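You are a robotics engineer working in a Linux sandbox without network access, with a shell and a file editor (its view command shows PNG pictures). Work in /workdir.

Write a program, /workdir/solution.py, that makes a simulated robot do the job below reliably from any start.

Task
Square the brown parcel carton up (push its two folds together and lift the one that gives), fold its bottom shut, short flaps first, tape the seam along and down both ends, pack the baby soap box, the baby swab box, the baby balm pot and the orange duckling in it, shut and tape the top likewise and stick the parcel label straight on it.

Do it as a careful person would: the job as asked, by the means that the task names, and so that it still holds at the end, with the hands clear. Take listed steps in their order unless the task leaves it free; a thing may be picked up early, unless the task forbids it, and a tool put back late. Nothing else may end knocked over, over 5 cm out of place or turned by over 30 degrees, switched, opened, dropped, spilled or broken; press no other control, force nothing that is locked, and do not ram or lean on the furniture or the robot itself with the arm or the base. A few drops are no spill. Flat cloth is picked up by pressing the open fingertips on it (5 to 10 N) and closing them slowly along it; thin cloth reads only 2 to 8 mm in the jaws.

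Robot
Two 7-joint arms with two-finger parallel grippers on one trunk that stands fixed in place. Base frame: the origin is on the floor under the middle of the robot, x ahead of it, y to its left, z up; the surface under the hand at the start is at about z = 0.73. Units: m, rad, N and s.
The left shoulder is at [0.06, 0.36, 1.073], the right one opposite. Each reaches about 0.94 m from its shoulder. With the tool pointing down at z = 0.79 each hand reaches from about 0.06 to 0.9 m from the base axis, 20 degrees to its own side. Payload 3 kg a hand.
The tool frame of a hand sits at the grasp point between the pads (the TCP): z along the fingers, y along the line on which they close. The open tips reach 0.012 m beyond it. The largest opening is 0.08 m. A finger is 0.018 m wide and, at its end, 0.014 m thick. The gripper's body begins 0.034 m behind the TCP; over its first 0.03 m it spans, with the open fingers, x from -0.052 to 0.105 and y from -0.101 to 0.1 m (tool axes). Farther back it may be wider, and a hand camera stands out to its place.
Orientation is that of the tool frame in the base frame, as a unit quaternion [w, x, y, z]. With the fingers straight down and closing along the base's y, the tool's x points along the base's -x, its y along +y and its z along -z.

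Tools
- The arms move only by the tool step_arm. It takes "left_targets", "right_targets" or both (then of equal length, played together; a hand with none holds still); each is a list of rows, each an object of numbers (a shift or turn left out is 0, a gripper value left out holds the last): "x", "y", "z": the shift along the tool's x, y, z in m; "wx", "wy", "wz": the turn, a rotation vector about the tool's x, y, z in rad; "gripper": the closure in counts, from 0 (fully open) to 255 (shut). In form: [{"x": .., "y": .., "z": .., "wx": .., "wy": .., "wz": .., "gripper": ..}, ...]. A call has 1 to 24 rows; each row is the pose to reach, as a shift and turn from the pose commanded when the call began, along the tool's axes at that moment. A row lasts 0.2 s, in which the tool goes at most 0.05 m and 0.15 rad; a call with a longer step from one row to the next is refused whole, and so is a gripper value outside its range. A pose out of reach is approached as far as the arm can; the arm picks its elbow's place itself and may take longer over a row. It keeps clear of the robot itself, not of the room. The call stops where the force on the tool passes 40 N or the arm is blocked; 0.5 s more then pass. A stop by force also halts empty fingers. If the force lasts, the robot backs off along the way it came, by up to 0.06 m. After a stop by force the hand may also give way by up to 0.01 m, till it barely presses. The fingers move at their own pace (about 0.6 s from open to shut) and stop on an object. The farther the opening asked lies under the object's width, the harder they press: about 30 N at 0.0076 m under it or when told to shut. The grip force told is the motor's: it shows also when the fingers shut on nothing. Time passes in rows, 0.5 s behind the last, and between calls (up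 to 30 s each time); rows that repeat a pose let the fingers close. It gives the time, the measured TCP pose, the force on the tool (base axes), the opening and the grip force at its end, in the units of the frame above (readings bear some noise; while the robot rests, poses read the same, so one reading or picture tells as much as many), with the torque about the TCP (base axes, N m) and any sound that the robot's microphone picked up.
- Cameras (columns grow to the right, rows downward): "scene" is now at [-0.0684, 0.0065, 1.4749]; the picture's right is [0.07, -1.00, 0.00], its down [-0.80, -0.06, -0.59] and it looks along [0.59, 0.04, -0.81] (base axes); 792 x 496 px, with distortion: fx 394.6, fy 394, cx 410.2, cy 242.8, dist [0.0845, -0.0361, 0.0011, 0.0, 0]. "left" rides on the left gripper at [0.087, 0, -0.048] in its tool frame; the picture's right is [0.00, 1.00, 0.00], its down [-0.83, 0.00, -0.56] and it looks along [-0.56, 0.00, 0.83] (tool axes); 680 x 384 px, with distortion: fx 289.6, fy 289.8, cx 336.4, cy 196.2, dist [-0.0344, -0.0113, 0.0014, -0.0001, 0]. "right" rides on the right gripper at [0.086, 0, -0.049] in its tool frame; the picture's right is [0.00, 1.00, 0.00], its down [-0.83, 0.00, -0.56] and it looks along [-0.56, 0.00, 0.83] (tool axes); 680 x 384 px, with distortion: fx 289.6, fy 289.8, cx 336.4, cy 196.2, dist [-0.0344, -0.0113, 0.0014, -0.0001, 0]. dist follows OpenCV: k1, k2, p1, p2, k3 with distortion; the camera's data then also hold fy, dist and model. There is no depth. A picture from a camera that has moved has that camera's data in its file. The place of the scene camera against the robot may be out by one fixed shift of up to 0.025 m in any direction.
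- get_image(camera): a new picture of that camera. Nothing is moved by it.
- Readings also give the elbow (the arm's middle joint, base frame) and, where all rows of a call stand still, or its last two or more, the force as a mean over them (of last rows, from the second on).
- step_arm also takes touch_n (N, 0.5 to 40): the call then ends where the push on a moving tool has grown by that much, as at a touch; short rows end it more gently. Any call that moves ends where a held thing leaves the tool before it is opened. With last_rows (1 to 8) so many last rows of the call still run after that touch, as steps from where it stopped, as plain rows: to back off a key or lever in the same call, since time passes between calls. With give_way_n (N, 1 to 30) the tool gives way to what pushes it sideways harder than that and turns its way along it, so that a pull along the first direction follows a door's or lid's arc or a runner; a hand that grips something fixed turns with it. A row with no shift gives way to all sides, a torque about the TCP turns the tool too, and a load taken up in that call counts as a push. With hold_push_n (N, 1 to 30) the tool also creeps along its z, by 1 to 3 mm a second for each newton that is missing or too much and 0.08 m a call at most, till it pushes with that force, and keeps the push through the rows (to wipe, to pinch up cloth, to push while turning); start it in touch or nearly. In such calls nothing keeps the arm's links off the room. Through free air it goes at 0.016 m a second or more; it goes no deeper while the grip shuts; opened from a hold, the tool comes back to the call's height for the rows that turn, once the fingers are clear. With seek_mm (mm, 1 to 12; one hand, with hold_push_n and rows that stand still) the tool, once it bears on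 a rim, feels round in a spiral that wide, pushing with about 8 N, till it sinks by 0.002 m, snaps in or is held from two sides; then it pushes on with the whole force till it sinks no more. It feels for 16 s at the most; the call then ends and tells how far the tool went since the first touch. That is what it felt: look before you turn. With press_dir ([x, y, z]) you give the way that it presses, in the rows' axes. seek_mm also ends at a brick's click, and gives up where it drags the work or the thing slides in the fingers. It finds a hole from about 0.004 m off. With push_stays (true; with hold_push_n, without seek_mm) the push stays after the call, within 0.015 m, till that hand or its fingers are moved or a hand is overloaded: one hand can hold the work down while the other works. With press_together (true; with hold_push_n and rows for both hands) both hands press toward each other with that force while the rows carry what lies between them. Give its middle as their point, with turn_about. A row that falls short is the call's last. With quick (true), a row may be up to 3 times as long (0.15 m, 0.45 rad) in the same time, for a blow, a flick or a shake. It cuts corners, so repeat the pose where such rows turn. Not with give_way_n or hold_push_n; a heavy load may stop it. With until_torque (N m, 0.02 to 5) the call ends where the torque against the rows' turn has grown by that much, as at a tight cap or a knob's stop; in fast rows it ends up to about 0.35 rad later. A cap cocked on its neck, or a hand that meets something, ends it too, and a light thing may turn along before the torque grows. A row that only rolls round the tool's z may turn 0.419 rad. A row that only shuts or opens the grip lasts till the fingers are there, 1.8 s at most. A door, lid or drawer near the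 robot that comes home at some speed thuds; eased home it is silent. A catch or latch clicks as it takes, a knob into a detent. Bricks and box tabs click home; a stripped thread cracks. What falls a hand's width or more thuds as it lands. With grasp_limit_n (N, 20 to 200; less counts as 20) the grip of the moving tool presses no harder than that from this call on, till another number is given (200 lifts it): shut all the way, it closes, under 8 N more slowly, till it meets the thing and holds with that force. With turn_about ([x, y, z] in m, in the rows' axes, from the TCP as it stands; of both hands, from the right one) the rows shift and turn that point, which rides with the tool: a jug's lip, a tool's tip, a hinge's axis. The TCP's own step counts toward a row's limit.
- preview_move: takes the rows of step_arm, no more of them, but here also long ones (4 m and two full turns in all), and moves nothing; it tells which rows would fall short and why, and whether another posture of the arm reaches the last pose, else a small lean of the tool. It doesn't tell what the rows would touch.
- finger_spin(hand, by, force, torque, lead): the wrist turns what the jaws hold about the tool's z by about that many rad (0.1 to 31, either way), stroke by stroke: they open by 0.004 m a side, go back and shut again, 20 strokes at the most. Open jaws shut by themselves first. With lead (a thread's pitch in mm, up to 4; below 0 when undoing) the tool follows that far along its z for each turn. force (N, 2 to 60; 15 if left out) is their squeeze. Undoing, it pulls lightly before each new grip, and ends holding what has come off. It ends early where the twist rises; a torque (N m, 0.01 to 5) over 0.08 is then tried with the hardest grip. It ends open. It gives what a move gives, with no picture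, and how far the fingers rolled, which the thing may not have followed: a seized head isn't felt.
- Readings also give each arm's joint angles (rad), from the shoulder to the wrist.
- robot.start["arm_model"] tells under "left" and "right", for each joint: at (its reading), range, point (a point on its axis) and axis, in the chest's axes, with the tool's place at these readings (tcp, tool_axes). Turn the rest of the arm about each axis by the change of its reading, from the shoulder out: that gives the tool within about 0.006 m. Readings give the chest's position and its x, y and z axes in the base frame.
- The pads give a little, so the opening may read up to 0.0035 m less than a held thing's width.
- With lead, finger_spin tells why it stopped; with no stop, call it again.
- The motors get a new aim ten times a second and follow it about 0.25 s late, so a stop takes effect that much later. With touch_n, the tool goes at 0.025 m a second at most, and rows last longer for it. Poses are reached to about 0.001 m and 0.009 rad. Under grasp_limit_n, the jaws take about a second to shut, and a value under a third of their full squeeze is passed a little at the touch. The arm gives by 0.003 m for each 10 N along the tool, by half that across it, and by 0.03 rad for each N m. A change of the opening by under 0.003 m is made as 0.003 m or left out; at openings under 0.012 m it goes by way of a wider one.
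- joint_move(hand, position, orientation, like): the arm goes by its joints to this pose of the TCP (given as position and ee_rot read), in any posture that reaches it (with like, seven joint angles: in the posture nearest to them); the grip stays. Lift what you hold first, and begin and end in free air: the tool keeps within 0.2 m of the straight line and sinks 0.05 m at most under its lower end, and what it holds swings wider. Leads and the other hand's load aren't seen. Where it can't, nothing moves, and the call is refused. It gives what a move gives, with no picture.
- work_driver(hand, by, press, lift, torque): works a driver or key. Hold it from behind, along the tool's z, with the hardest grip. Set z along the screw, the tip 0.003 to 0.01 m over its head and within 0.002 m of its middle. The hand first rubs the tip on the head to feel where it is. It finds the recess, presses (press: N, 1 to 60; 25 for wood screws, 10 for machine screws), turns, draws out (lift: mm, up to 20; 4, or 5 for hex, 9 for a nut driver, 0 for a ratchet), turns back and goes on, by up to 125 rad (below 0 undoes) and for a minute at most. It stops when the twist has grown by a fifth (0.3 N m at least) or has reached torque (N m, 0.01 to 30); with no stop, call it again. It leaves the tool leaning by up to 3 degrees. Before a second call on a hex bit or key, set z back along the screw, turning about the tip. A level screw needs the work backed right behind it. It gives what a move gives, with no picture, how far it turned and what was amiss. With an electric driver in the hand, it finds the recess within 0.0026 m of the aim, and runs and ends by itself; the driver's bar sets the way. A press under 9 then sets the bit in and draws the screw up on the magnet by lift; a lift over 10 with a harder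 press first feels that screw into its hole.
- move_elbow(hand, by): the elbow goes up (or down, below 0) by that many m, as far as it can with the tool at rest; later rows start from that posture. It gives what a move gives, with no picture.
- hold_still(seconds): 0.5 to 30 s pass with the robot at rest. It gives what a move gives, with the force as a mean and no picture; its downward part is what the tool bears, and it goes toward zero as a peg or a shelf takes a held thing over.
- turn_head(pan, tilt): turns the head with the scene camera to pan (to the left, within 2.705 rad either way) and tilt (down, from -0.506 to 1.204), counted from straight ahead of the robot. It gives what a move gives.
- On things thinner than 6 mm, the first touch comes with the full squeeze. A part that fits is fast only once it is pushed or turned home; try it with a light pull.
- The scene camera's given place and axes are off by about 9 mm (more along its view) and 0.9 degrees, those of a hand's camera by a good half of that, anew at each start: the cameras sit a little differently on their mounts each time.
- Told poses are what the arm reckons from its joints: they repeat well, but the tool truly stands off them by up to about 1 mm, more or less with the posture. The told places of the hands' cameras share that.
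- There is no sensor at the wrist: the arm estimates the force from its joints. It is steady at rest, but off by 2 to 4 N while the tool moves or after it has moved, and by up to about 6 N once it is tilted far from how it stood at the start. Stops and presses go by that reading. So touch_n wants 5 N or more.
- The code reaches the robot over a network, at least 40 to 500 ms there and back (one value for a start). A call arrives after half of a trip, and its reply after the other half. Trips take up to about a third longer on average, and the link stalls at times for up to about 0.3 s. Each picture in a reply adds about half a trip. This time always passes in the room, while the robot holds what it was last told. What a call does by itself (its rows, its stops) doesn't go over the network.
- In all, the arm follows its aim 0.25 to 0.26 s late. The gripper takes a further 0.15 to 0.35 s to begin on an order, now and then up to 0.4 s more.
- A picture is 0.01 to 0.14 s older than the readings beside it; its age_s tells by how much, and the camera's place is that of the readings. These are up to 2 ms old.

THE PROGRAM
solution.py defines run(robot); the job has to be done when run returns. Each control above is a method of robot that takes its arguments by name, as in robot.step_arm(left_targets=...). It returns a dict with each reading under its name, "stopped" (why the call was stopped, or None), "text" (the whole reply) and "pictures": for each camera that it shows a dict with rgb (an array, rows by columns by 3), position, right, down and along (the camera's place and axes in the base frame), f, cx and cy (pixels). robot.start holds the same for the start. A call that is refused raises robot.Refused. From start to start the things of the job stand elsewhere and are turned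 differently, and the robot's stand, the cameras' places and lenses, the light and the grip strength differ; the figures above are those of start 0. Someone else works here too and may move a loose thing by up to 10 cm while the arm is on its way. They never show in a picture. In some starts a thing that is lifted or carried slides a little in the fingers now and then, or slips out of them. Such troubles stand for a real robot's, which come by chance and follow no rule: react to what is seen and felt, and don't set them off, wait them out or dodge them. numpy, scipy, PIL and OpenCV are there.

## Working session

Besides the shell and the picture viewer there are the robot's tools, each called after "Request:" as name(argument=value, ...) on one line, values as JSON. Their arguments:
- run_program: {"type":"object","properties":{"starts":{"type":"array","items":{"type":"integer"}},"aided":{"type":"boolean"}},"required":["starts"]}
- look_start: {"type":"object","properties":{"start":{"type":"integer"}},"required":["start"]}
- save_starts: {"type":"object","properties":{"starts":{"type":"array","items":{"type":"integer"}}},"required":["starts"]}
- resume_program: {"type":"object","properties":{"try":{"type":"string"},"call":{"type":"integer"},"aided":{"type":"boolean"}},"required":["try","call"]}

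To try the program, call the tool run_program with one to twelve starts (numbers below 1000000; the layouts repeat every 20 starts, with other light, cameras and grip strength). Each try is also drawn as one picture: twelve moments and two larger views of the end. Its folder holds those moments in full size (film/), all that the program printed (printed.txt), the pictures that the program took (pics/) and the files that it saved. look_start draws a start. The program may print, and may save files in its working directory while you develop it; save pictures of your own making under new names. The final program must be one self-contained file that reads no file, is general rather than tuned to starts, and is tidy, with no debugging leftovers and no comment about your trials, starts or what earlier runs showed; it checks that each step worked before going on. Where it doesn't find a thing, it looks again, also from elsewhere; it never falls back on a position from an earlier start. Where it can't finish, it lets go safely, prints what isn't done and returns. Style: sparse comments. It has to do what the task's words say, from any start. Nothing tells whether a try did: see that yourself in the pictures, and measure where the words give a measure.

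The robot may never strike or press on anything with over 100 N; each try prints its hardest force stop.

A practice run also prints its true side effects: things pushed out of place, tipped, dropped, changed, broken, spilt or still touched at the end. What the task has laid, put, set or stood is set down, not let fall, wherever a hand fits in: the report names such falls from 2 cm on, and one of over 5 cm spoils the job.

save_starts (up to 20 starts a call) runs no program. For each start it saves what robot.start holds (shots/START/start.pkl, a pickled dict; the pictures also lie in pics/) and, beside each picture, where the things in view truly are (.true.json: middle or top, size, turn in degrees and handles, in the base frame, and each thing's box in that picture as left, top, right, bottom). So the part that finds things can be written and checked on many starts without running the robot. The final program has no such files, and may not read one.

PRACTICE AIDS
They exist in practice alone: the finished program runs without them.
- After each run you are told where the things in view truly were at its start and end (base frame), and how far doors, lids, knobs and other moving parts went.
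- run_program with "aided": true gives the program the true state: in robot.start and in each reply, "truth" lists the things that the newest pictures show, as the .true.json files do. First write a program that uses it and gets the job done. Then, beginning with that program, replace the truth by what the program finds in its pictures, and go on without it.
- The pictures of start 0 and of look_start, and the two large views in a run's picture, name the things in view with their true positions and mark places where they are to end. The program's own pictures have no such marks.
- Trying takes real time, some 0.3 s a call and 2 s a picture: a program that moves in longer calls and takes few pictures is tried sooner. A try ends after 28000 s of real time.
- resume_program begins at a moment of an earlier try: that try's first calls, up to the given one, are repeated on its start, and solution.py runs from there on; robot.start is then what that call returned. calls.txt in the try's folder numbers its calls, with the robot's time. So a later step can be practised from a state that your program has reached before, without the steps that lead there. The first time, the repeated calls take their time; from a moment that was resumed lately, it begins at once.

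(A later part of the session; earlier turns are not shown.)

```bash
cd /workdir && sed -n 1,280p src/b_see.py
```

```text
# Shapes. A model maps its parameters (x, y, yaw, ...) to convex parts, each a list of points.

def block(xs, ys, zs):
    return np.array(list(itertools.product(xs, ys, zs)), float)


def drum(x, y, radius, zs):
    return np.array([(x + radius * cos(a), y + radius * sin(a), z) for a in range(0, 360, 18) for z in zs])


def egg(centre, radii):
    return centre + radii * np.array([(cos(a) * cos(b), sin(a) * cos(b), sin(b))
                                      for a in range(0, 360, 24) for b in range(-75, 76, 30)])


def sheet(corner, side, other):
    return corner + block((0, 1), (0, 1), (-0.00175, 0.00175)) @ np.array([side, other, unit(np.cross(side, other))])


def placed(pose, parts):
    R = rot(Z, pose[2])
    return [vec(pose[0], pose[1], TABLE) + part @ R.T for part in parts]


def rigid(*parts):
    return lambda pose: placed(pose, parts)


def clearance(points, columns):
    """How far the points stay off upright blocks, each given by place, yaw, half length, half width, top and rounding."""
    gaps = [1.0]
    for place, yaw, length, width, top, rounding in columns:
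        gap = outside(abs((points - place) @ rot(Z, yaw))[:, :2] - (length - rounding, width - rounding)) - rounding
        gaps.append(outside(np.c_[gap, points[:, 2] - top]).min())
    return min(gaps)


def outside(beyond):
    return np.linalg.norm(np.maximum(beyond, 0), axis=1) + np.minimum(beyond.max(1), 0)


def lying_carton(pose):
    """Placed by its near fold; pose[3] is the angle in that fold."""
    long, short, fold = 0.21 * X, 0.15 * vec(cos(pose[3]), 0, sin(pose[3])), 0.00175 * Z
    return placed(pose, [sheet(corner - half * Y, side, 2 * half * Y) for corner, side, half in (
        (fold, long, 0.1305), (fold + long, short, 0.1265), (3 * fold, short, 0.1265), (3 * fold + short, long, 0.1305))])


def lying_label(height):
    return rigid(block((-0.057, 0.057), (-0.038, 0.038), (height, height + 0.0001)))


def standing_carton(height):
    """pose[3] is the corner's angle, pose[4:] the inward bend of the upper flaps: two short ones, two long ones."""
    def model(pose):
        axes = np.array([X, vec(cos(pose[3]), sin(pose[3]), 0), Z])
        parts = [block((-0.1085, 0.1085), (-0.0783, 0.0783), (0, height - 0.002)) @ axes]
        for (k, s), bend in zip(itertools.product((0, 1), (-1, 1)), pose[4:]):
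            out, along = s * axes[k], axes[1 - k] * (0.074, 0.105)[k]
            hinge = out * (0.1065, 0.0765)[k] + (height - (0.004, 0)[k]) * Z
            parts.append(sheet(hinge - along, 2 * along, 0.0755 * (Z * cos(bend) - out * sin(bend))))
        return placed(pose, parts)
    return model


# Colours. Each maps log(R/G), log(G/B) and the brightness to evidence from -1 to 1.

def least(*terms):
    return np.clip(np.minimum.reduce(terms), -1, 1)


def wood(a, b, v):
    return least((a + b - 0.25) / 0.1, (v - 30) / 20)


def card(a, b, v):
    warm = np.clip(least((a + b - 0.28) / 0.1, (a - 0.25 * (a + b)) / 0.04, (v - 20) / 15), 0, 1)
    return warm * least((0.445 - a / np.maximum(a + b, 0.1)) / 0.04) - 0.6 * (1 - warm)


def tape_brown(a, b, v):
    return least((a + b - 0.72) / 0.12, (a - 0.25) / 0.05)


def blue(a, b, v):
    return least((-a - b - 0.3) / 0.3, (-b - 0.12) / 0.15, (v - 40) / 20)


def blue_or_brown(a, b, v):
    return np.maximum(blue(a, b, v), tape_brown(a, b, v))


def yellow(a, b, v):
    return least((b - a - 0.5) / 0.4, (a + 0.1) / 0.1)


def teal(a, b, v):
    return least((-a - 0.25) / 0.4, (b + 0.28) / 0.1)


def pale(a, b, v):
    return least((0.17 - b) / 0.15, (a + 0.2) / 0.1, (v - 60) / 25)


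def orange(a, b, v):
    return least((a - 0.45) / 0.15, (b - 0.2) / 0.1)


def white(a, b, v):
    return least((v * np.exp(-np.maximum(a + b, 0)) - 120) / 70)


class View:
    """A picture without distortion, and where it was taken from."""

    def __init__(self, camera, picture):
        self.camera = camera
        self.K = np.array([[picture['f'], 0, picture['cx']], [0, picture['fy'], picture['cy']], [0, 0, 1]])
        self.rgb = cv2.undistort(np.ascontiguousarray(picture['rgb']), self.K, vec(*picture['dist']))
        self.eye = vec(*picture['position'])
        self.R = np.column_stack([picture['right'], picture['down'], picture['along']])
        smooth = cv2.GaussianBlur(self.rgb.astype(np.float32), (0, 0), 0.7)
        self.tints = -np.diff(np.log(smooth + 4))
        self.value = smooth.max(2)
        self.maps = {}

    def correct(self, mount, cast):
        self.eye, self.R = self.eye + self.R @ mount[:3], self.R @ Rotation.from_rotvec(mount[3:]).as_matrix()
        self.tints -= cast
        return self

    def depth(self, points):
        return (points - self.eye) @ self.R[:, 2]

    def project(self, points):
        q = (points - self.eye) @ (self.R @ self.K.T)
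        return q[..., :2] / np.maximum(q[..., 2:], 0.01)

    def rays(self, pixels):
        rays = np.c_[pixels, np.ones(len(pixels))] @ np.linalg.inv(self.K).T
        return rays / np.linalg.norm(rays, axis=1)[:, None]

    def sees(self, pixels):
        return np.all((pixels > 2) & (pixels < vec(*self.rgb.shape[1::-1]) - 3), -1)

    def evidence(self, colour, blur=0):
        if (colour, blur) not in self.maps:
            sharp = colour(self.tints[..., 0], self.tints[..., 1], self.value).astype(np.float32)
            self.maps[colour, blur] = cv2.GaussianBlur(sharp, (0, 0), blur) if blur else sharp
        return self.maps[colour, blur]

    def sample(self, colour, pixels, blur=0):
        return ndimage.map_coordinates(self.evidence(colour, blur), [pixels[..., 1], pixels[..., 0]], order=1)

    def share(self, colour, points):
        return np.mean(self.sample(colour, self.project(points)) > 0)

    def silhouette(self, parts):
        """The parts' mask, their points' pixels, and the edges of each part's hull as pairs of indices."""
        pixels = self.project(np.vstack(parts))
        mask = np.zeros(self.rgb.shape[:2], np.uint8)
        edges, first = [], 0
        for part in parts:
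            hull = first + cv2.convexHull(pixels[first:first + len(part)].astype(np.float32), returnPoints=False)[:, 0]
            cv2.fillConvexPoly(mask, np.int32(pixels[hull] * 16), 1, shift=4)
            edges += zip(hull, np.roll(hull, -1))
            first += len(part)
        return mask, pixels, np.array(edges).T

    def cover(self, parts, colour):
        """The wrong colour within the silhouette weighs more than the right one, which other things may share."""
        return np.minimum(self.evidence(colour)[self.silhouette(parts)[0] > 0], 0.3).sum()

    def edge(self, ends):
        """How many pixels of the line between two points show a step in brightness."""
        a, b = self.project(ends)
        length = np.linalg.norm(b - a) + 1e-9
        pixels = np.linspace(a, b, 44)[2:-2, None] + np.arange(-3, 4)[:, None] * (b - a)[::-1] * (1, -1) / length
        light = np.log(8 + ndimage.map_coordinates(self.value, [pixels[..., 1], pixels[..., 0]], order=1, mode='nearest'))
        return length * np.minimum(abs(light[:, 2:] - light[:, :-2]).max(1) / 0.15, 1).mean()

    def outline(self, parts, count):
        """About count places on the silhouette, as weights on the parts' points, and the outward normals there."""
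        mask, pixels, (i, j) = self.silhouette(parts)
        lengths = np.linalg.norm(pixels[j] - pixels[i], axis=1)
        ends = np.cumsum(lengths)
        way = np.linspace(0, ends[-1], 8 * count + 2)[1:-1]
        k = np.searchsorted(ends, way)
        t, rows = (ends[k] - way) / lengths[k], np.arange(len(k))
        weights = np.zeros((len(k), len(pixels)))
        weights[rows, i[k]], weights[rows, j[k]] = t, 1 - t
        normals = (pixels[j] - pixels[i])[k, ::-1] * (1, -1) / lengths[k, None]
        free = np.all([ndimage.map_coordinates(mask, (weights @ pixels + d * normals).T[::-1], order=0) == 0 for d in (2, 5)], 0)
        keep = np.nonzero(free)[0]
        keep = keep[::max(1, len(keep) // count)]
        depths = self.depth(np.vstack(parts))
        weights = weights[keep] / np.maximum(depths, 0.01)
        return weights / weights.sum(1)[:, None], normals[keep]


def fit(model, guess, spread, views, colour, reach):
    """Move the model until its outline lies on the colour's borders. Gives the pose and the share that agrees."""
    guess, spread = vec(*guess), vec(*spread)
    x = np.zeros(len(guess) + 1)    # in units of spread; the last is how far the blur swells the outline
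    for reach in np.geomspace(reach, 0.003, 7):
        pose = guess + x[:-1] * spread
        parts = model(pose)
        points = np.vstack(parts)
        nudged = np.array([np.vstack(model(pose + d)) for d in 1e-3 * np.diag(spread)])
        slopes, gaps, weights, agree = [], [], [], []
        for view in views:
            mix, normals = view.outline(parts, 120)
            seen = view.sees(view.project(mix @ points)) & (view.depth(mix @ points) > 0.04)
            if not seen.any():
                continue
            mix, normals = mix[seen], normals[seen]
            at = view.project(mix @ points)
            scale = view.K[0, 0] / np.median(view.depth(mix @ points))
            span = int(max(3, reach * scale))
            w = max(3, span // 2)
            profile = view.sample(colour, at[:, None] + (np.arange(-span - w, span + w) + 0.5)[:, None] * normals[:, None])
            total = np.pad(np.cumsum(profile, 1), ((0, 0), (1, 0)))
            step = (2 * total[:, w:-w] - total[:, :-2 * w] - total[:, 2 * w:]) / (2 * w)
            offsets = np.arange(-span, span + 1)
            best = np.argmax(step * (1 - 0.3 * (offsets / span) ** 2), 1)
            peak = step[np.arange(len(best)), best]
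            near = np.maximum(step - 0.6 * peak[:, None], 0) * (abs(offsets - offsets[best, None]) <= w) + 1e-9
            gap = near @ offsets / near.sum(1) - 0.2 * x[-1]
            slopes.append(np.c_[np.sum((view.project(mix @ nudged) - at) * normals, -1).T * 1e3, np.full(len(at), 0.2)] / span)
            gaps.append(gap / span)
            weights.append(np.clip(2 * peak - 0.3, 0, 1))
            agree.append((peak > 0.25) & (abs(gap) < 1.5 + 0.001 * scale))
        if not gaps:
            return guess, 0.0
        slopes, gaps, weights = np.vstack(slopes), np.concatenate(gaps), np.concatenate(weights)
        dx = np.zeros(len(x))
        for width in (1, 0.5, 0.3, 0.3):
            w = 4 * weights / (1 + ((gaps - slopes @ dx) / width) ** 2) ** 2
            dx = np.linalg.solve(slopes.T * w @ slopes + np.eye(len(x)), slopes.T @ (w * gaps) - x)
        x += dx
    return guess + x[:-1] * spread, np.concatenate(agree).mean()


def search(model, guess, spread, views, colour, step, radius, yaws):
    """Try the model all over a square round the guess and refine the best few places."""
    grid = np.arange(-radius, radius + step / 2, step)
    shifts = block(grid, grid, (0,))
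    poses, scores = [], []
    for yaw in (guess[2], *yaws):
        pose = vec(*guess[:2], yaw, *guess[3:])
        parts, score = model(pose), 0
        for view in views:
            mix, normals = view.outline(parts, 30)
            points = mix @ np.vstack(parts)
            across = normals @ view.R[:, :2].T * step
            blur = round(0.5 * step * view.K[0, 0] / max(view.eye[2] - points[:, 2].mean(), 0.1) + 0.5)
            for side in (-1, 1):
                score -= side * view.sample(colour, view.project(shifts[:, None] + points + side * across), blur).sum(1)
        poses.append(pose + np.pad(shifts[:, :2], ((0, 0), (0, len(pose) - 2))))
        scores.append(score + np.zeros(len(shifts)))
    poses, scores, fits = np.vstack(poses), np.concatenate(scores), []
    for _ in range(3):
        pose = poses[np.argmax(scores)]
        fits.append(fit(model, pose, spread, views, colour, 2 * step))
        scores[(np.linalg.norm(poses[:, :2] - pose[:2], axis=1) < 2.5 * step) & (abs(poses[:, 2] - pose[2]) < 15)] = -np.inf
    return max(fits, key=lambda found: found[1])


def mount_errors(views):
    """How each camera sits off its told pose: the shifts and turns that make the rays to shared features meet."""
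    sift, features = cv2.SIFT_create(contrastThreshold=0.012), []
    for view in views:
        points, marks = sift.detectAndCompute(cv2.cvtColor(view.rgb, cv2.COLOR_RGB2GRAY), None)
        features.append((view.rays(np.array([p.pt for p in points]) - 0.25), np.sqrt(marks / marks.sum(1)[:, None]),
                         np.array([p.size for p in points])))
    pairs = []
    for (i, one), (j, two) in itertools.combinations(enumerate(views), 2):
        if np.linalg.norm(one.eye - two.eye) < 0.03:
```

```bash
cd /workdir && sed -n 281,546p src/b_see.py
```

```text
            continue
        (rays1, marks1, sizes1), (rays2, marks2, sizes2) = features[i], features[j]
        planes = np.cross(two.eye - one.eye, rays1 @ one.R.T)
        astray = abs(planes @ two.R @ rays2.T) > 0.05 * np.linalg.norm(planes, axis=1)[:, None]
        unlike = np.sqrt(np.maximum(2 - 2 * marks1 @ marks2.T, 0)) + 2 * astray
        best, (first, second) = unlike.argmin(1), np.partition(unlike, 1)[:, :2].T
        for k in np.nonzero((first < 0.75 * second) & (first < 0.45) & (unlike.argmin(0)[best] == np.arange(len(best))))[0]:
            pairs.append((i, j, rays1[k], rays2[best[k]], max(sizes1[k], sizes2[best[k]])))
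    scales = np.repeat((0.004, 0.007), 3)
    cameras = [list(SIDE).index(view.camera) for view in views]
    eyes, Rs = np.array([view.eye for view in views]), np.array([view.R for view in views])

    def meet(x, i, j, rays1, rays2):
        errors = (x.reshape(2, 6) * scales)[cameras]
        eye, R = eyes + np.einsum('nij,nj->ni', Rs, errors[:, :3]), Rs @ Rotation.from_rotvec(errors[:, 3:]).as_matrix()
        a, b, base = np.einsum('nij,nj->ni', R[i], rays1), np.einsum('nij,nj->ni', R[j], rays2), eye[j] - eye[i]
        normal = np.cross(a, b)
        sine = np.linalg.norm(normal, axis=1) + 1e-9
        far1, far2 = (np.sum(np.cross(base, ray) * normal, 1) / sine ** 2 for ray in (b, a))
        return np.sum(base * normal, 1) / sine, far1, far2, eye[i] + a * far1[:, None], sine

    *matches, sizes = map(np.array, zip(*pairs))
    x = np.zeros(12)
    _, far1, far2, points, sine = meet(x, *matches)
    keep = (far1 > 0.15) & (far2 > 0.15) & (abs(points[:, 2] - TABLE - 0.135) < 0.165) & (points[:, 0] < 1.05) & (sine > 0.1)
    noise = np.hypot(far1, far2) * (0.25 + 0.06 * sizes) / 290
    matches, noise = [m[keep] for m in matches], noise[keep]
    for width in np.geomspace(8, 1.2, 15):
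        doubt = noise * np.hypot(1, meet(x, *matches)[0] / noise / width)
        x = least_squares(lambda x: np.r_[meet(x, *matches)[0] / doubt, x], x).x
    return dict(zip(SIDE, x.reshape(2, 6) * scales))


def colour_cast(views):
    """The camera's tint, from how the wood of the table looks in it."""
    points = block(np.arange(0.25, 0.8, 0.01), np.arange(-0.8, 0.5, 0.01), (TABLE,))
    tints = []
    for view in views:
        pixels = view.project(points)
        u, v = np.int32(pixels[view.sees(pixels)]).T
        tints.append(cv2.blur(view.tints, (5, 5))[v, u])
    a, b = np.vstack(tints).T
    warm = (abs(a + b - 0.55) < 0.25) & (abs(a - b) < 0.2)
    table = warm & (a - b > np.percentile((a - b)[warm], 65) - 0.04)
    return vec(np.median(a[table]) - 0.245, np.median(b[table]) - 0.26)


def border(views, start, way, along):
    """How far from start, going that way, the table top begins."""
    steps = np.arange(0, 0.45, 0.002)
    points = start + steps[:, None, None] * way + np.linspace(-1, 1, 21)[:, None] * along
    total = np.zeros(len(steps))
    for view in views:
        pixels = view.project(points)
        total += (view.sample(wood, pixels) * (pixels[..., 1] < 280)).sum(1)
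    return steps[np.argmin(np.cumsum(total))]


class Thing:
    """What a thing looks like, how to look at it (yaw, offset, height), and its pose as last seen."""
    least_share = FOUND

    def __init__(self, name, hand, model, colour, pose, spread, step, yaws, vantages):
        self.name, self.hand, self.model, self.colour = name, hand, model, colour
        self.pose, self.spread, self.step, self.yaws, self.vantages = vec(*pose), vec(*spread), step, yaws, vantages
        self.views, self.seen_at = [], None

    @property
    def place(self):
        return vec(self.pose[0], self.pose[1], 0)

    @property
    def yaw(self):
        return self.pose[2]

    def middle(self):
        points = np.vstack(self.model(self.pose))
        return (points.min(0) + points.max(0)) / 2

    def match(self, views, radius):
        return search(self.model, self.pose, self.spread, views, self.colour, self.step, radius, self.yaws)

    def shows(self, colour, points):
        """The share of the points that have the colour, in the one of its last views that shows them best."""
        return max(view.share(colour, points) for view in self.views)


class Gift(Thing):
    """It stands on the board, or beside it on the table."""

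    def __init__(self, name, parts, colour, yaws, **packing):
        super().__init__(name, 'left', lambda pose: [part + self.foot(pose) * Z for part in placed(pose, parts)], colour,
                         (0.5, 0.15, 0), (0.02, 0.02, 30), 0.008, yaws, [(-45, 0.02, 0.3)])
        self.parts, self.packing = parts, packing
        self.length, self.width, self.height = abs(np.vstack(parts)).max(0)
        self.board, self.lifted, self.rounding, self.roll, self.spare, self.blocked = None, False, 0, 90, {}, []
        self.__dict__.update(packing)

    def toppled(self):
        """The same gift, fallen over sideways or back onto its feet."""
        parts = [part @ rot(X, self.roll).T for part in self.parts]
        low, high = np.vstack(parts).min(0), np.vstack(parts).max(0)
        holds = {0: high[1] - low[1]} if 0 in self.holds else self.holds
        return Gift(self.name, [part - (0, (low[1] + high[1]) / 2, low[2]) for part in parts], self.colour, range(0, 360, 30),
                    **dict(self.packing, holds=holds, spare={}, rounding=0, roll=-self.roll, board=self.board, lifted=True,
                           pose=self.pose.copy()))

    def foot(self, pose):
        return BOARD if self.board is None or clearance(vec(*pose[:2], TABLE)[None], [self.board]) < 0 else 0.0

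    def column(self):
        return self.place, self.yaw, self.length, self.width, TABLE + self.foot(self.pose) + self.height, self.rounding


class Gun(Thing):
    """The tape gun, placed by its roller. It lies on its side plate, or after a fall rolled and pitched like this."""

    def __init__(self, pose, roll=0, pitch=0):
        handle = block((-0.293, -0.164), (0.0235, 0.0425), (0.0145, 0.0435))
        parts = handle, drum(-0.105, 0.06, 0.0357, (0.056, 0.0561))
        if roll:
            parts = [part @ (rot(Y, -pitch) @ rot(X, roll)).T for part in (handle, drum(-0.105, 0.06, 0.052, (0.004, 0.055)))]
            parts = [part + (*(handle - parts[0]).mean(0)[:2], -np.vstack(parts)[:, 2].min()) for part in parts]
        super().__init__('tape gun', 'right', rigid(*parts), blue_or_brown if roll else blue, pose, (0.03, 0.03, 10), 0.012,
                         range(-180, 180, 10), [(0, 0.02, 0.4), (150, 0.06, 0.4)] if roll else [(0, 0.02, 0.3)])
        self.pose, self.roll, self.pitch, self.least_share = pose, roll, pitch, 0.38 if roll else FOUND

    def point(self, x):
        """On the middle line of its handle, if it lies flat."""
        return placed(self.pose, [vec(x, 0.033, 0.029)])[0]

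    def hub(self):
        """The top of its roll."""
        roll = self.model(self.pose)[1]
        return vec(*roll.mean(0)[:2], roll[:, 2].max())

    def fallen(self):
        """The ways in which it comes to rest. They share its pose."""
        return [Gun(self.pose, *lie) for lie in ((180, 0), (-90, 21), (90, 0))] + [self]


class Flat(Thing):
    """The carton as it lies on its side."""

    def __init__(self):
        super().__init__('carton', 'right', lying_carton, card, (0.36, -0.17, 0, 2), (0.03, 0.03, 10, 2), 0.02,
                         range(-60, 61, 10), [(90, 0.17, 0.36), (-30, 0.1, 0.38)])

    def match(self, views, radius):
        pose, _ = super().match(views, radius)
        return max((fit(self.model, (*pose[:3], angle), self.spread, views, card, 0.03) for angle in (2, 10, 18, 26, 34, 42)),
                   key=lambda found: found[1])


class Box(Thing):
    """The squared carton, standing with its upper hinges at the given height."""

    def __init__(self, height):
        self.height = height
        super().__init__('carton', 'right', standing_carton(height), card, (0, 0, 0, 90, 0, 0, 0, 0),
                         (0.03, 0.03, 10, 3, 8, 8, 8, 8), 0.015, range(0, 180, 15),
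                         [(yaw, 0.21, 0.27 + height / 2) for yaw in (135, -45)])

    @property
    def rim(self):
        return self.place + (TABLE + self.height) * Z

    @property
    def shorts(self):
        return self.pose[4:6]

    @property
    def longs(self):
        return self.pose[6:]

    def toward(self, way):
        """Its long and its short axis, each pointing that way."""
        return [axis if axis @ way >= 0 else -axis for axis in rot(Z, self.yaw).T[:2]]

    def bend(self, side):
        """The inward bend of the flap on that side."""
        return self.pose[4 + np.argmax(np.outer((side @ rot(Z, self.yaw))[:2], (-1, 1)))]

    def patch(self, xs, ys, zs):
        """Points along its axes, from the middle of its rim."""
        return self.rim + block(xs, ys, zs) @ rot(Z, self.yaw).T

    def seam(self, above=0.0):
        return self.patch(np.linspace(-0.1, 0.1, 21), (-0.008, 0.008), (0.002 + above,))

    def match(self, views, radius):
        pose, share = super().match(views, radius)
        if abs(wrap(pose[2] - self.yaw)) > 90:
            pose = vec(*pose[:2], pose[2] + 180, *pose[[3, 5, 4, 7, 6]])

        def support(k, bend):
            parts = self.model(np.r_[pose[:k], bend, pose[k + 1:]])
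            return sum(v.cover(parts, card) + 3.5 * v.edge(parts[k - 3][[2, 7]]) for v in views) - 6 * abs(bend - pose[k])

        for k in range(4, 8):
            pose[k] = max((pose[k], *range(-70, 91, 4)), key=lambda bend: support(k, bend))
        return fit(self.model, pose, self.spread, views, card, 0.012)


class Eyes:
    """Finds things by fitting their shapes to the pictures of the hands' cameras."""

    def __init__(self, arms):
        self.arms = arms
        self.errors = {}
        self.doubted = vec(0, 0, 0)

    def snap(self, camera):
        view = View(camera, self.arms.robot.get_image(camera=camera)['pictures'][camera])
        return view.correct(*self.errors[camera]) if self.errors else view

    def look(self, hand, point, yaw, offset, height):
        """Take a picture of the point from that far back along yaw and that high."""
        R = down(yaw, 28 - np.degrees(np.arctan2(offset, height)))
        tcp = point - offset * rot(Z, yaw) @ X + height * Z - R @ vec(0.087, 0, -0.048)
        self.arms.rest('left' if hand == 'right' else 'right')
        self.arms.travel({hand: within_reach(hand, (tcp, R), 0.3)}, grip=OPEN if self.arms.opening(hand) < 0.07 else None)
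        return self.snap(hand)

    def survey(self):
        """Look over the table from all sides, and learn the cameras' errors from it."""
        self.errors, views = {}, []
        self.arms.rest()
        for hand, stops in SURVEY.items():
            for x, y, yaw, tilt in stops:
                self.arms.travel({hand: (vec(x, y, CLEAR), down(yaw, tilt))})
                views.append(self.snap(hand))
            self.arms.rest(hand)
        mounts = mount_errors(views)
        self.errors = {c: (mounts[c], colour_cast([v for v in views if v.camera == c])) for c in SIDE}
        return [view.correct(*self.errors[view.camera]) for view in views]

    def find(self, *forms):
        """Look for a thing where it was, then all over the table. Gives the one of its forms that fits best."""
        first, hand = forms[0], forms[0].hand
        if first.seen_at == self.arms.now['time_s']:
            return first
        for wide in (False, False, True, False, False):
            aim = first.middle()
            if wide:
                views = [self.look(hand, vec(x, y, TABLE), yaw * SIDE[hand], 0.05, 0.47)
                         for x, y in (aim[:2], (0.62, -0.08)) for yaw in (0, -90)]
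            else:
                views = [self.look(hand, aim, *vantage) for vantage in first.vantages]
            pose, share, thing = max(((*form.match(views, 0.65 if wide else 0.12), form) for form in forms), key=lambda m: m[1])
            if share > (0.3 if wide else thing.least_share):
                thing.pose[:], thing.views, first = pose, views, thing
                if not wide and np.linalg.norm((thing.middle() - aim)[:2]) < 0.05:
                    thing.seen_at = self.arms.now['time_s']
                    return thing
        raise Setback('the %s is not to be found' % first.name)

    def confirm(self, thing, *cameras):
        """A last look from where the hands are now: the thing must still be in its place."""
        views = [self.snap(camera) for camera in cameras]
        _, here = fit(thing.model, thing.pose, 0.1 * thing.spread, views, thing.colour, 0.008)
        pose, there = Thing.match(thing, views, 0.12)
        moved = there > here + 0.1 and np.linalg.norm(pose[:2] - thing.pose[:2]) > 0.012
        if moved and np.linalg.norm(thing.place - self.doubted) > 0.005:
            self.doubted = thing.place
            raise Setback('the %s has been moved' % thing.name)
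```

```bash
cd /workdir && sed -n 1,300p src/c_job.py
```

```text
def together(*steps):
    return {h: [step[h] for step in steps] for h in steps[0]}


def gun_grasp(roller, R):
    """The gun's x runs from the handle to the roller. The hand all but rests on the handle, so that the gun cannot sag."""
    return roller + R @ vec(-0.181, 0.033, 0), R @ down(0, -18)


def clamp(point, axis, half, pitch, roll=0.0):
    """Open fingertips on two opposite walls."""
    poses = {}
    for h, s in SIDE.items():
        n = s * rot(Z, axis) @ X
        up = rot(s * n, roll) @ Z
        R = frame(-n * cos(pitch) - up * sin(pitch), n * sin(pitch) - up * cos(pitch))
        poses[h] = point + n * (half + TIP * cos(pitch) + 0.009 * abs(sin(pitch))), R
    return poses


def hand_shape(pose, opening):
    fingers = [block((-0.009, 0, 0.009), (-opening / 2 - thick, opening / 2 + thick), (z,))
               for thick, z in ((0.014, TIP), (0.02, -0.01), (0.026, -0.034))]
    body = block((-0.019, 0.019), np.linspace(-0.1, 0.1, 15), (-0.035, -0.05, -0.07, -0.1, -0.15))
    bracket = block((-0.054, 0.07, 0.1), np.linspace(-0.02, 0.02, 5), (-0.05, -0.06, -0.07, -0.085))
    return pose[0] + np.vstack([*fingers, body, bracket, drum(0, 0, 0.044, (-0.12, -0.18, -0.25))]) @ pose[1].T


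def open_carton(place, yaw):
    return [(place, yaw, 0.16, 0.075, TABLE + 0.165, 0), (place, yaw, 0.105, 0.126, TABLE + 0.17, 0)]


def make_gifts():
    """Packed in two stacks. holds: the hand's turns against a gift, and its width there; level: the TCP's height on it."""
    duckling = (egg(vec(-0.0005, 0, 0.012), vec(0.026, 0.0196, 0.0145)), egg(vec(0.0125, 0, 0.034), 0.012),
                egg(vec(0.027, 0, 0.033), 0.004), egg(vec(-0.027, 0, 0.023), 0.005))
    return [Gift('baby soap box', [block((-0.04, 0.04), (-0.026, 0.026), (0, 0.032))], yellow, range(0, 180, 30),
                 holds={0: 0.052, -10: 0.055, 10: 0.055}, level=0.03, inset=0.004, tilt=28, side=-1, across=0.028),
            Gift('baby swab box', [block((-0.037, 0.037), (-0.024, 0.024), (0, 0.042))], teal, range(0, 180, 30),
                 holds={90: 0.074}, spare={0: 0.048}, level=0.04, inset=0.008, tilt=30, side=1, across=0.044),
            Gift('baby balm pot', [drum(0, 0, 0.0255, (0, 0.04))], pale, (), rounding=0.025,
                 holds=dict.fromkeys(range(0, 180, 15), 0.051), level=0.034, inset=0, tilt=24, side=-1, across=0.026),
            Gift('orange duckling', duckling, orange, range(0, 360, 45), rounding=0.019, roll=119,
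                 holds={0: 0.04, -15: 0.041, 15: 0.041, -30: 0.044, 30: 0.044},
                 level=0.019, inset=0.001, tilt=25, side=1, across=0.04)]


def grasps(gift, to_pack=True):
    """The ways in which the left hand can take the gift: the strain on the arm, the hand's shape, pose and width."""
    ways = []
    holds, tilts = (gift.holds, [gift.tilt]) if to_pack else ({**gift.holds, **gift.spare}, [0, gift.tilt])
    for (turn, width), half, tilt in itertools.product(holds.items(), (0, 180), tilts):
        yaw = gift.yaw + turn + half
        pose = gift.place + gift.inset * rot(Z, yaw) @ X + (TABLE + gift.foot(gift.pose) + gift.level) * Z, down(yaw, tilt)
        (_, reach, bend), nearest = posture('left', pose), posture('left', at_height(pose, 0.92))[1]
        roll = abs(wrist_roll('left', pose) + 45)
        strain = np.maximum(0, ((roll - 140) / 20, (reach - 0.69) / 0.02, (0.25 - nearest) / 0.03, -bend / 0.3)).sum()
        strain += 3 * sum(np.linalg.norm(p - pose[0]) < 0.006 and np.linalg.norm(R - pose[1]) < 0.2 for p, R in gift.blocked)
        ways.append((0.01 * strain + max(0, width - min(gift.holds.values())), hand_shape(pose, min(0.08, width + 0.012)), pose, width))
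    return ways


def best_grasp(ways, columns, shift=0.0):
    """The room round the hand, there and on through the shift, less the strain; the pose; the width."""
    stops = np.array([0 * Z, shift / 2 + 0.07 * Z, shift + 0 * Z])[:, None]
    return max(((min(clearance(np.vstack(shape + stops), columns), 0.015) - strain, pose, width)
                for strain, shape, pose, width in ways), key=lambda way: way[0])


class Job:
    """Each stage looks, and either finds its part done (True) or makes the next move toward that."""

    def __init__(self, robot):
        self.arms = Arms(robot)
        self.eyes = Eyes(self.arms)
        self.move, self.travel, self.find = self.arms.move, self.arms.travel, self.eyes.find
        self.flat, self.inverted, self.upright = Flat(), Box(0.1865), Box(0.1135)
        self.carton, self.gifts = self.flat, make_gifts()
        self.gun = Gun(vec(0.65, -0.55, 0))
        self.label = Thing('parcel label', 'left', lying_label(0.075), white, (0.65, 0.2, 0), (0.02, 0.02, 30), 0.01,
                           range(-80, 81, 20), [(-20, 0.08, 0.25)])
        self.armed, self.gun_fell, self.taken_from = False, False, None

    def stages(self):
        closing = (('fold the %s shut', self.shut), ('tape the %s', self.seal))
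        return [('look over the table', self.plan),
                ('lay the tape gun aside', lambda: self.lay_gun(self.gun_park)),
                ('square the carton up', self.square),
                *[(words % 'bottom', stage) for words, stage in closing],
                ('turn the carton over', self.turn_over),
                ('open the top', self.open_up),
                *[('pack the ' + gift.name, lambda k=k: self.pack(k)) for k, gift in enumerate(self.gifts)],
                *[(words % 'top', stage) for words, stage in closing],
                ('stick the label on', self.stick),
                ('put the tape gun back', lambda: self.lay_gun(self.gun_home))]

    def let_go(self):
        """Set down whatever is held and lift the hands away."""
        self.arms.wait()
        if self.armed and self.arms.opening('right') > 0.015:
            with suppress(Setback):
                self.arms.rise(['right'], 0.98, speed=0.08)
                self.put_gun(self.gun_park)
        if self.armed:
            self.gun.pose[:], self.gun_fell = (*self.arms.pose('right')[0][:2] + (0.22, 0), 0), True
        if self.taken_from and self.arms.opening('left') > 0.02:
            with suppress(Setback):
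                self.set_down(self.taken_from)
        self.armed, self.taken_from = False, None
        for hand in SIDE:
            if self.arms.now[hand + '_grip_force'] > 5 and self.arms.opening(hand) > 0.002:
                with suppress(Setback):
                    self.move({hand: at_height(self.arms.aim[hand], TABLE + TIP)}, speed=0.025, touch_n=6)
                self.arms.grip(hand, counts(self.arms.opening(hand) + 0.014))
        with suppress(Setback):
            self.arms.withdraw()

    def plan(self):
        """Find the things, and choose where to work: in reach of both arms, clear of the table's edge and the gifts."""
        views = self.eyes.survey()
        for thing in (self.flat, self.gun, self.label, *self.gifts):
            nearby = thing in self.gifts[1:]
            if nearby:
                thing.pose[:2] = self.gifts[0].pose[:2]
            pose, share = thing.match([v for v in views if v.camera == thing.hand], 0.2 if nearby else 0.3)
            if share > FOUND:
                thing.pose = pose
            else:
                self.find(thing)
        self.edge = 0.1 + border(views, vec(0.1, -0.15, TABLE), X, 0.35 * Y)
        end = -1.1 + border(views, vec(0.55, -1.1, TABLE), Y, 0.12 * X)
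        middle, size, yaw = cv2.minAreaRect(np.float32([gift.pose[:2] for gift in self.gifts]))
        self.board = vec(*middle, 0), yaw, size[0] / 2 + 0.052, size[1] / 2 + 0.052, TABLE + BOARD, 0
        for gift in self.gifts:
            gift.board = self.board

        def first_clear(places):
            return next((p for p in places if clearance(p[None], [self.board]) > 0.15), places[-1])

        self.spot = first_clear([vec(max(0.46, self.edge + 0.105), y, 0) for y in np.arange(-0.16, -0.32, -0.005)])
        self.tape_spot = first_clear([vec(0.06, -0.36, 0) + 0.455 * rot(Z, a) @ X for a in range(25, 5, -1)])
        self.flip_spot = vec(max(0.48, self.edge + 0.11), self.spot[1], 0)
        while clearance(self.flip_spot + block((-0.1, 0, 0.1), (0.1,), (0,)), [self.board]) < 0.1 and self.flip_spot[1] > -0.32:
            self.flip_spot[1] -= 0.01
        self.inverted.pose[:3] = *self.spot[:2], 90
        self.gun_home = self.gun.pose.copy()
        self.gun_park = vec(max(0.65, self.edge + 0.32), max(min(self.spot[1] - 0.5, self.gun_home[1]), end + 0.06), 0)
        return True

    def obstacles(self, gifts):
        """The feeder, its label and these gifts."""
        place, yaw = self.label.place, self.label.yaw
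        return [(place + 0.026 * rot(Z, yaw) @ X, yaw, 0.06, 0.06, TABLE + 0.075, 0),
                (place, yaw, 0.057, 0.038, TABLE + 0.075, 0), *[gift.column() for gift in gifts]]

    # The tape gun

    def lay_gun(self, pose):
        gun = self.find(*self.gun.fallen()) if self.gun_fell else self.find(self.gun)
        if not gun.roll and np.linalg.norm(gun.pose[:2] - pose[:2]) < 0.015 and abs(wrap(gun.yaw - pose[2])) < 6:
            self.gun_fell = False
            self.arms.rest()
            return True
        if abs(gun.roll) == 90:
            self.tip_over(gun)
        elif self.gun_fell and self.hemmed_in(gun):
            self.drag(gun)
        elif gun.roll:
            self.upend(gun)
        else:
            self.take_gun()
            self.put_gun(pose)

    def take_gun(self):
        gun = self.find(self.gun)
        grasp = gun_grasp(gun.place + (TABLE + 0.029) * Z, rot(Z, gun.yaw))
        self.travel({'right': shifted(grasp, 0.06 * Z)}, grip=70)
        self.eyes.confirm(gun, 'right')
        self.move({'right': grasp}, speed=0.06)
        if abs(self.arms.grip('right', SHUT) - 0.022) > 0.004:
            raise Setback('the gun is not in the hand')
        self.armed = True
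        self.move({'right': shifted(grasp, 0.1 * Z)}, speed=0.08)

    def put_gun(self, pose):
        grasp = gun_grasp(vec(pose[0], pose[1], TABLE + 0.029), rot(Z, pose[2]))
        if self.gun_fell:
            beside = self.arms.aim['right'][0][1] < self.tape_spot[1] - 0.3
            self.arms.carry('right', shifted(grasp, 0.08 * Z), 0.85 if beside else CLEAR, speed=0.15)
        self.move({'right': shifted(grasp, 0.08 * Z)}, speed=0.2, spin=40)
        self.move({'right': shifted(grasp, 0.018 * Z)}, speed=0.05)
        self.move({'right': shifted(grasp, 0.002 * Z)}, speed=0.02, touch_n=12)
        self.arms.grip('right', 70)
        self.gun.pose, self.armed = pose.copy(), False
        self.move({'right': shifted(grasp, 0.15 * Z)})

    def standing(self):
        box = self.carton
        return [] if box is self.flat else [(box.place, box.yaw, 0.11, 0.08, box.rim[2] + 0.06, 0)]

    def hemmed_in(self, gun):
        """Its handle is out of reach, or too near the carton or what stands at the back of the table."""
        back = vec(self.edge + 0.78, 0, 0), 0, 0.3, 0.47, 1.0, 0
        hands = [(gun.point(x), down(gun.yaw, -18)) for x in (-0.18, -0.27)]
        return any(clearance(hand_shape(pose, 0.06), [back, *self.standing()]) < 0.01 or posture('right', pose)[1] > 0.69
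                   for pose in hands)

    def tip_over(self, gun):
        """It stands on an edge: carry it aside by its roll and tip it over onto its plate."""
        half, side = easier_half('right', gun.hub(), gun.yaw), sin(gun.roll)

        def hand(up=0.0, angle=0.0):
            R, lean = rot(Z, gun.yaw) @ rot(X, -side * angle), rot(Y, -gun.pitch)
            foot = gun.hub() + rot(Z, gun.yaw) @ vec(0, 0.028 * side, -0.104)
            return foot + R @ (vec(0, -0.028 * side, 0.052) + (0.038 + up) * lean @ Z), R @ lean @ down(half)

        self.travel({'right': shifted(hand(), 0.06 * Z)}, grip=OPEN)
        if self.move({'right': hand()}, speed=0.025, touch_n=10) or abs(self.arms.grip('right', SHUT) - 0.057) > 0.011:
            raise Setback('the gun is not in the hand')
        gun.pose[2] = -25
        gun.pose[:2] += (self.gun_park + vec(-0.08, 0.11 - 0.07 * side, 0) - gun.hub())[:2]
        self.arms.carry('right', shifted(hand(), 0.02 * Z), 1.1, speed=0.15)
        self.move({'right': [shifted(hand(0, angle), 0.002 * Z) for angle in range(0, 46, 9)]}, speed=0.04, spin=20)
        self.arms.grip('right', OPEN)
        self.move({'right': hand(0.09, 45)}, speed=0.03)
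        self.arms.rise(['right'], CLEAR)

    def drag(self, gun):
        """Press the fingertips on it and slide it into the open, the wrist kept far out to clear the carton."""
        hub = gun.hub()
        past = vec(max(self.tape_spot[0] + 0.21, min(hub[0], self.edge + 0.4)), self.tape_spot[1] - 0.18, hub[2])
        end = hub + (self.gun_park + vec(-0.17, 0.08, 0) - gun.middle()) * (1, 1, 0)
        points = [*(np.linspace(hub, past, 6) if hub[1] > past[1] else [hub]), end]

        def press(point, turn):
            poses = [by_tips(point, rot(Z, azimuth('right', point)) @ rot(Y, -lean) @ down(turn)) for lean in range(-10, 41, 5)]
            return next((pose for pose in poses if posture('right', shifted(pose, 0.05 * Z))[1] < 0.695), poses[-1])

        way = max(([press(point, turn) for point in points] for turn in (0, 75, -75, 180)),
                  key=lambda way: min(clearance(np.vstack([hand_shape(pose, 0) for pose in way]), self.standing()), 0.025))
        self.travel({'right': shifted(way[0], 0.05 * Z)}, grip=SHUT)
        if not self.move({'right': shifted(way[0], -0.012 * Z)}, speed=0.02, touch_n=7):
            raise Setback('the fingers missed the gun')
        lower = self.arms.aim['right'][0] - way[0][0] - 0.003 * Z
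        self.move({'right': [shifted(pose, lower) for pose in way]}, speed=0.05)
        gun.pose[:2] += (end - hub)[:2]
        self.arms.rise(['right'], CLEAR)

    def upend(self, gun):
        """Lift it by the tail, so that it swings down in a light grip, and lay it out the other way round."""
        tail, length = gun.point(-0.27), 0.27
        half = easier_half('right', tail, gun.yaw)

        def hand(roller, yaw, angle, turn, lean=0.0):
            R = rot(Z, yaw)
            return roller - length * R @ rot(Y, angle) @ X, R @ rot(Y, -lean) @ down(turn)

        roller = tail + length * rot(Z, gun.yaw) @ X
        self.travel({'right': shifted(hand(roller, gun.yaw, 0, half), 0.06 * Z)}, grip=70)
        self.move({'right': hand(roller, gun.yaw, 0, half)}, speed=0.05)
        if abs(self.arms.grip('right', SHUT, limit=20) - 0.022) > 0.004:
            raise Setback('the gun is not in the hand')
        self.move({'right': [hand(roller, gun.yaw, angle, half) for angle in range(10, 91, 10)]}, speed=0.06)
        gun.pose[:] = *self.gun_park[:2], -35
        roller = gun.point(0)
        self.arms.carry('right', shifted(hand(roller, gun.yaw, 70, 180 - half, 42), 0.04 * Z), tail[2] + 0.3, speed=0.1)
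        self.move({'right': [hand(roller, gun.yaw, angle, 180 - half, 0.6 * angle) for angle in range(70, -1, -10)]}, speed=0.06)
        self.arms.grip('right', 70)
        self.arms.rise(['right'], CLEAR)

    # Squaring up

    def square(self):
        self.carton = self.find(self.carton, self.inverted if self.carton is self.flat else self.flat)
        if self.carton is self.inverted:
            if abs(self.inverted.pose[3] - 90) > 12:
                raise Setback('its corners are not square')
            return True
        fold = vec(max(0.28, self.edge + 0.015), self.spot[1], 0)
        if self.flat.pose[3] > 12:
            self.square_up(self.flat)
        elif abs(self.flat.yaw) > 4 or np.linalg.norm(self.flat.place - fold) > 0.015:
            self.fetch(self.flat, fold)
        else:
            self.break_open(self.flat)

    def fetch(self, flat, fold):
        """Slide the flat carton in front of the hands, fingertips on both rows of flaps."""

        def touch(point, yaw, lift=0.0):
            return {h: by_tips(point + rot(Z, yaw) @ vec(0, 0.105 * s, TABLE + 0.0045 + lift), down(yaw - 90 * s, -4))
                    for h, s in SIDE.items()}

        def room(ends):
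            first, last = touch(ends[0], flat.yaw)['left'], touch(ends[1], 0)['left']
            gap = clearance(np.vstack([hand_shape(first, 0.06), hand_shape(last, 0.06)]), self.obstacles(self.gifts))
            return min(gap, 0.008, 0.698 - posture('left', first)[1])
```

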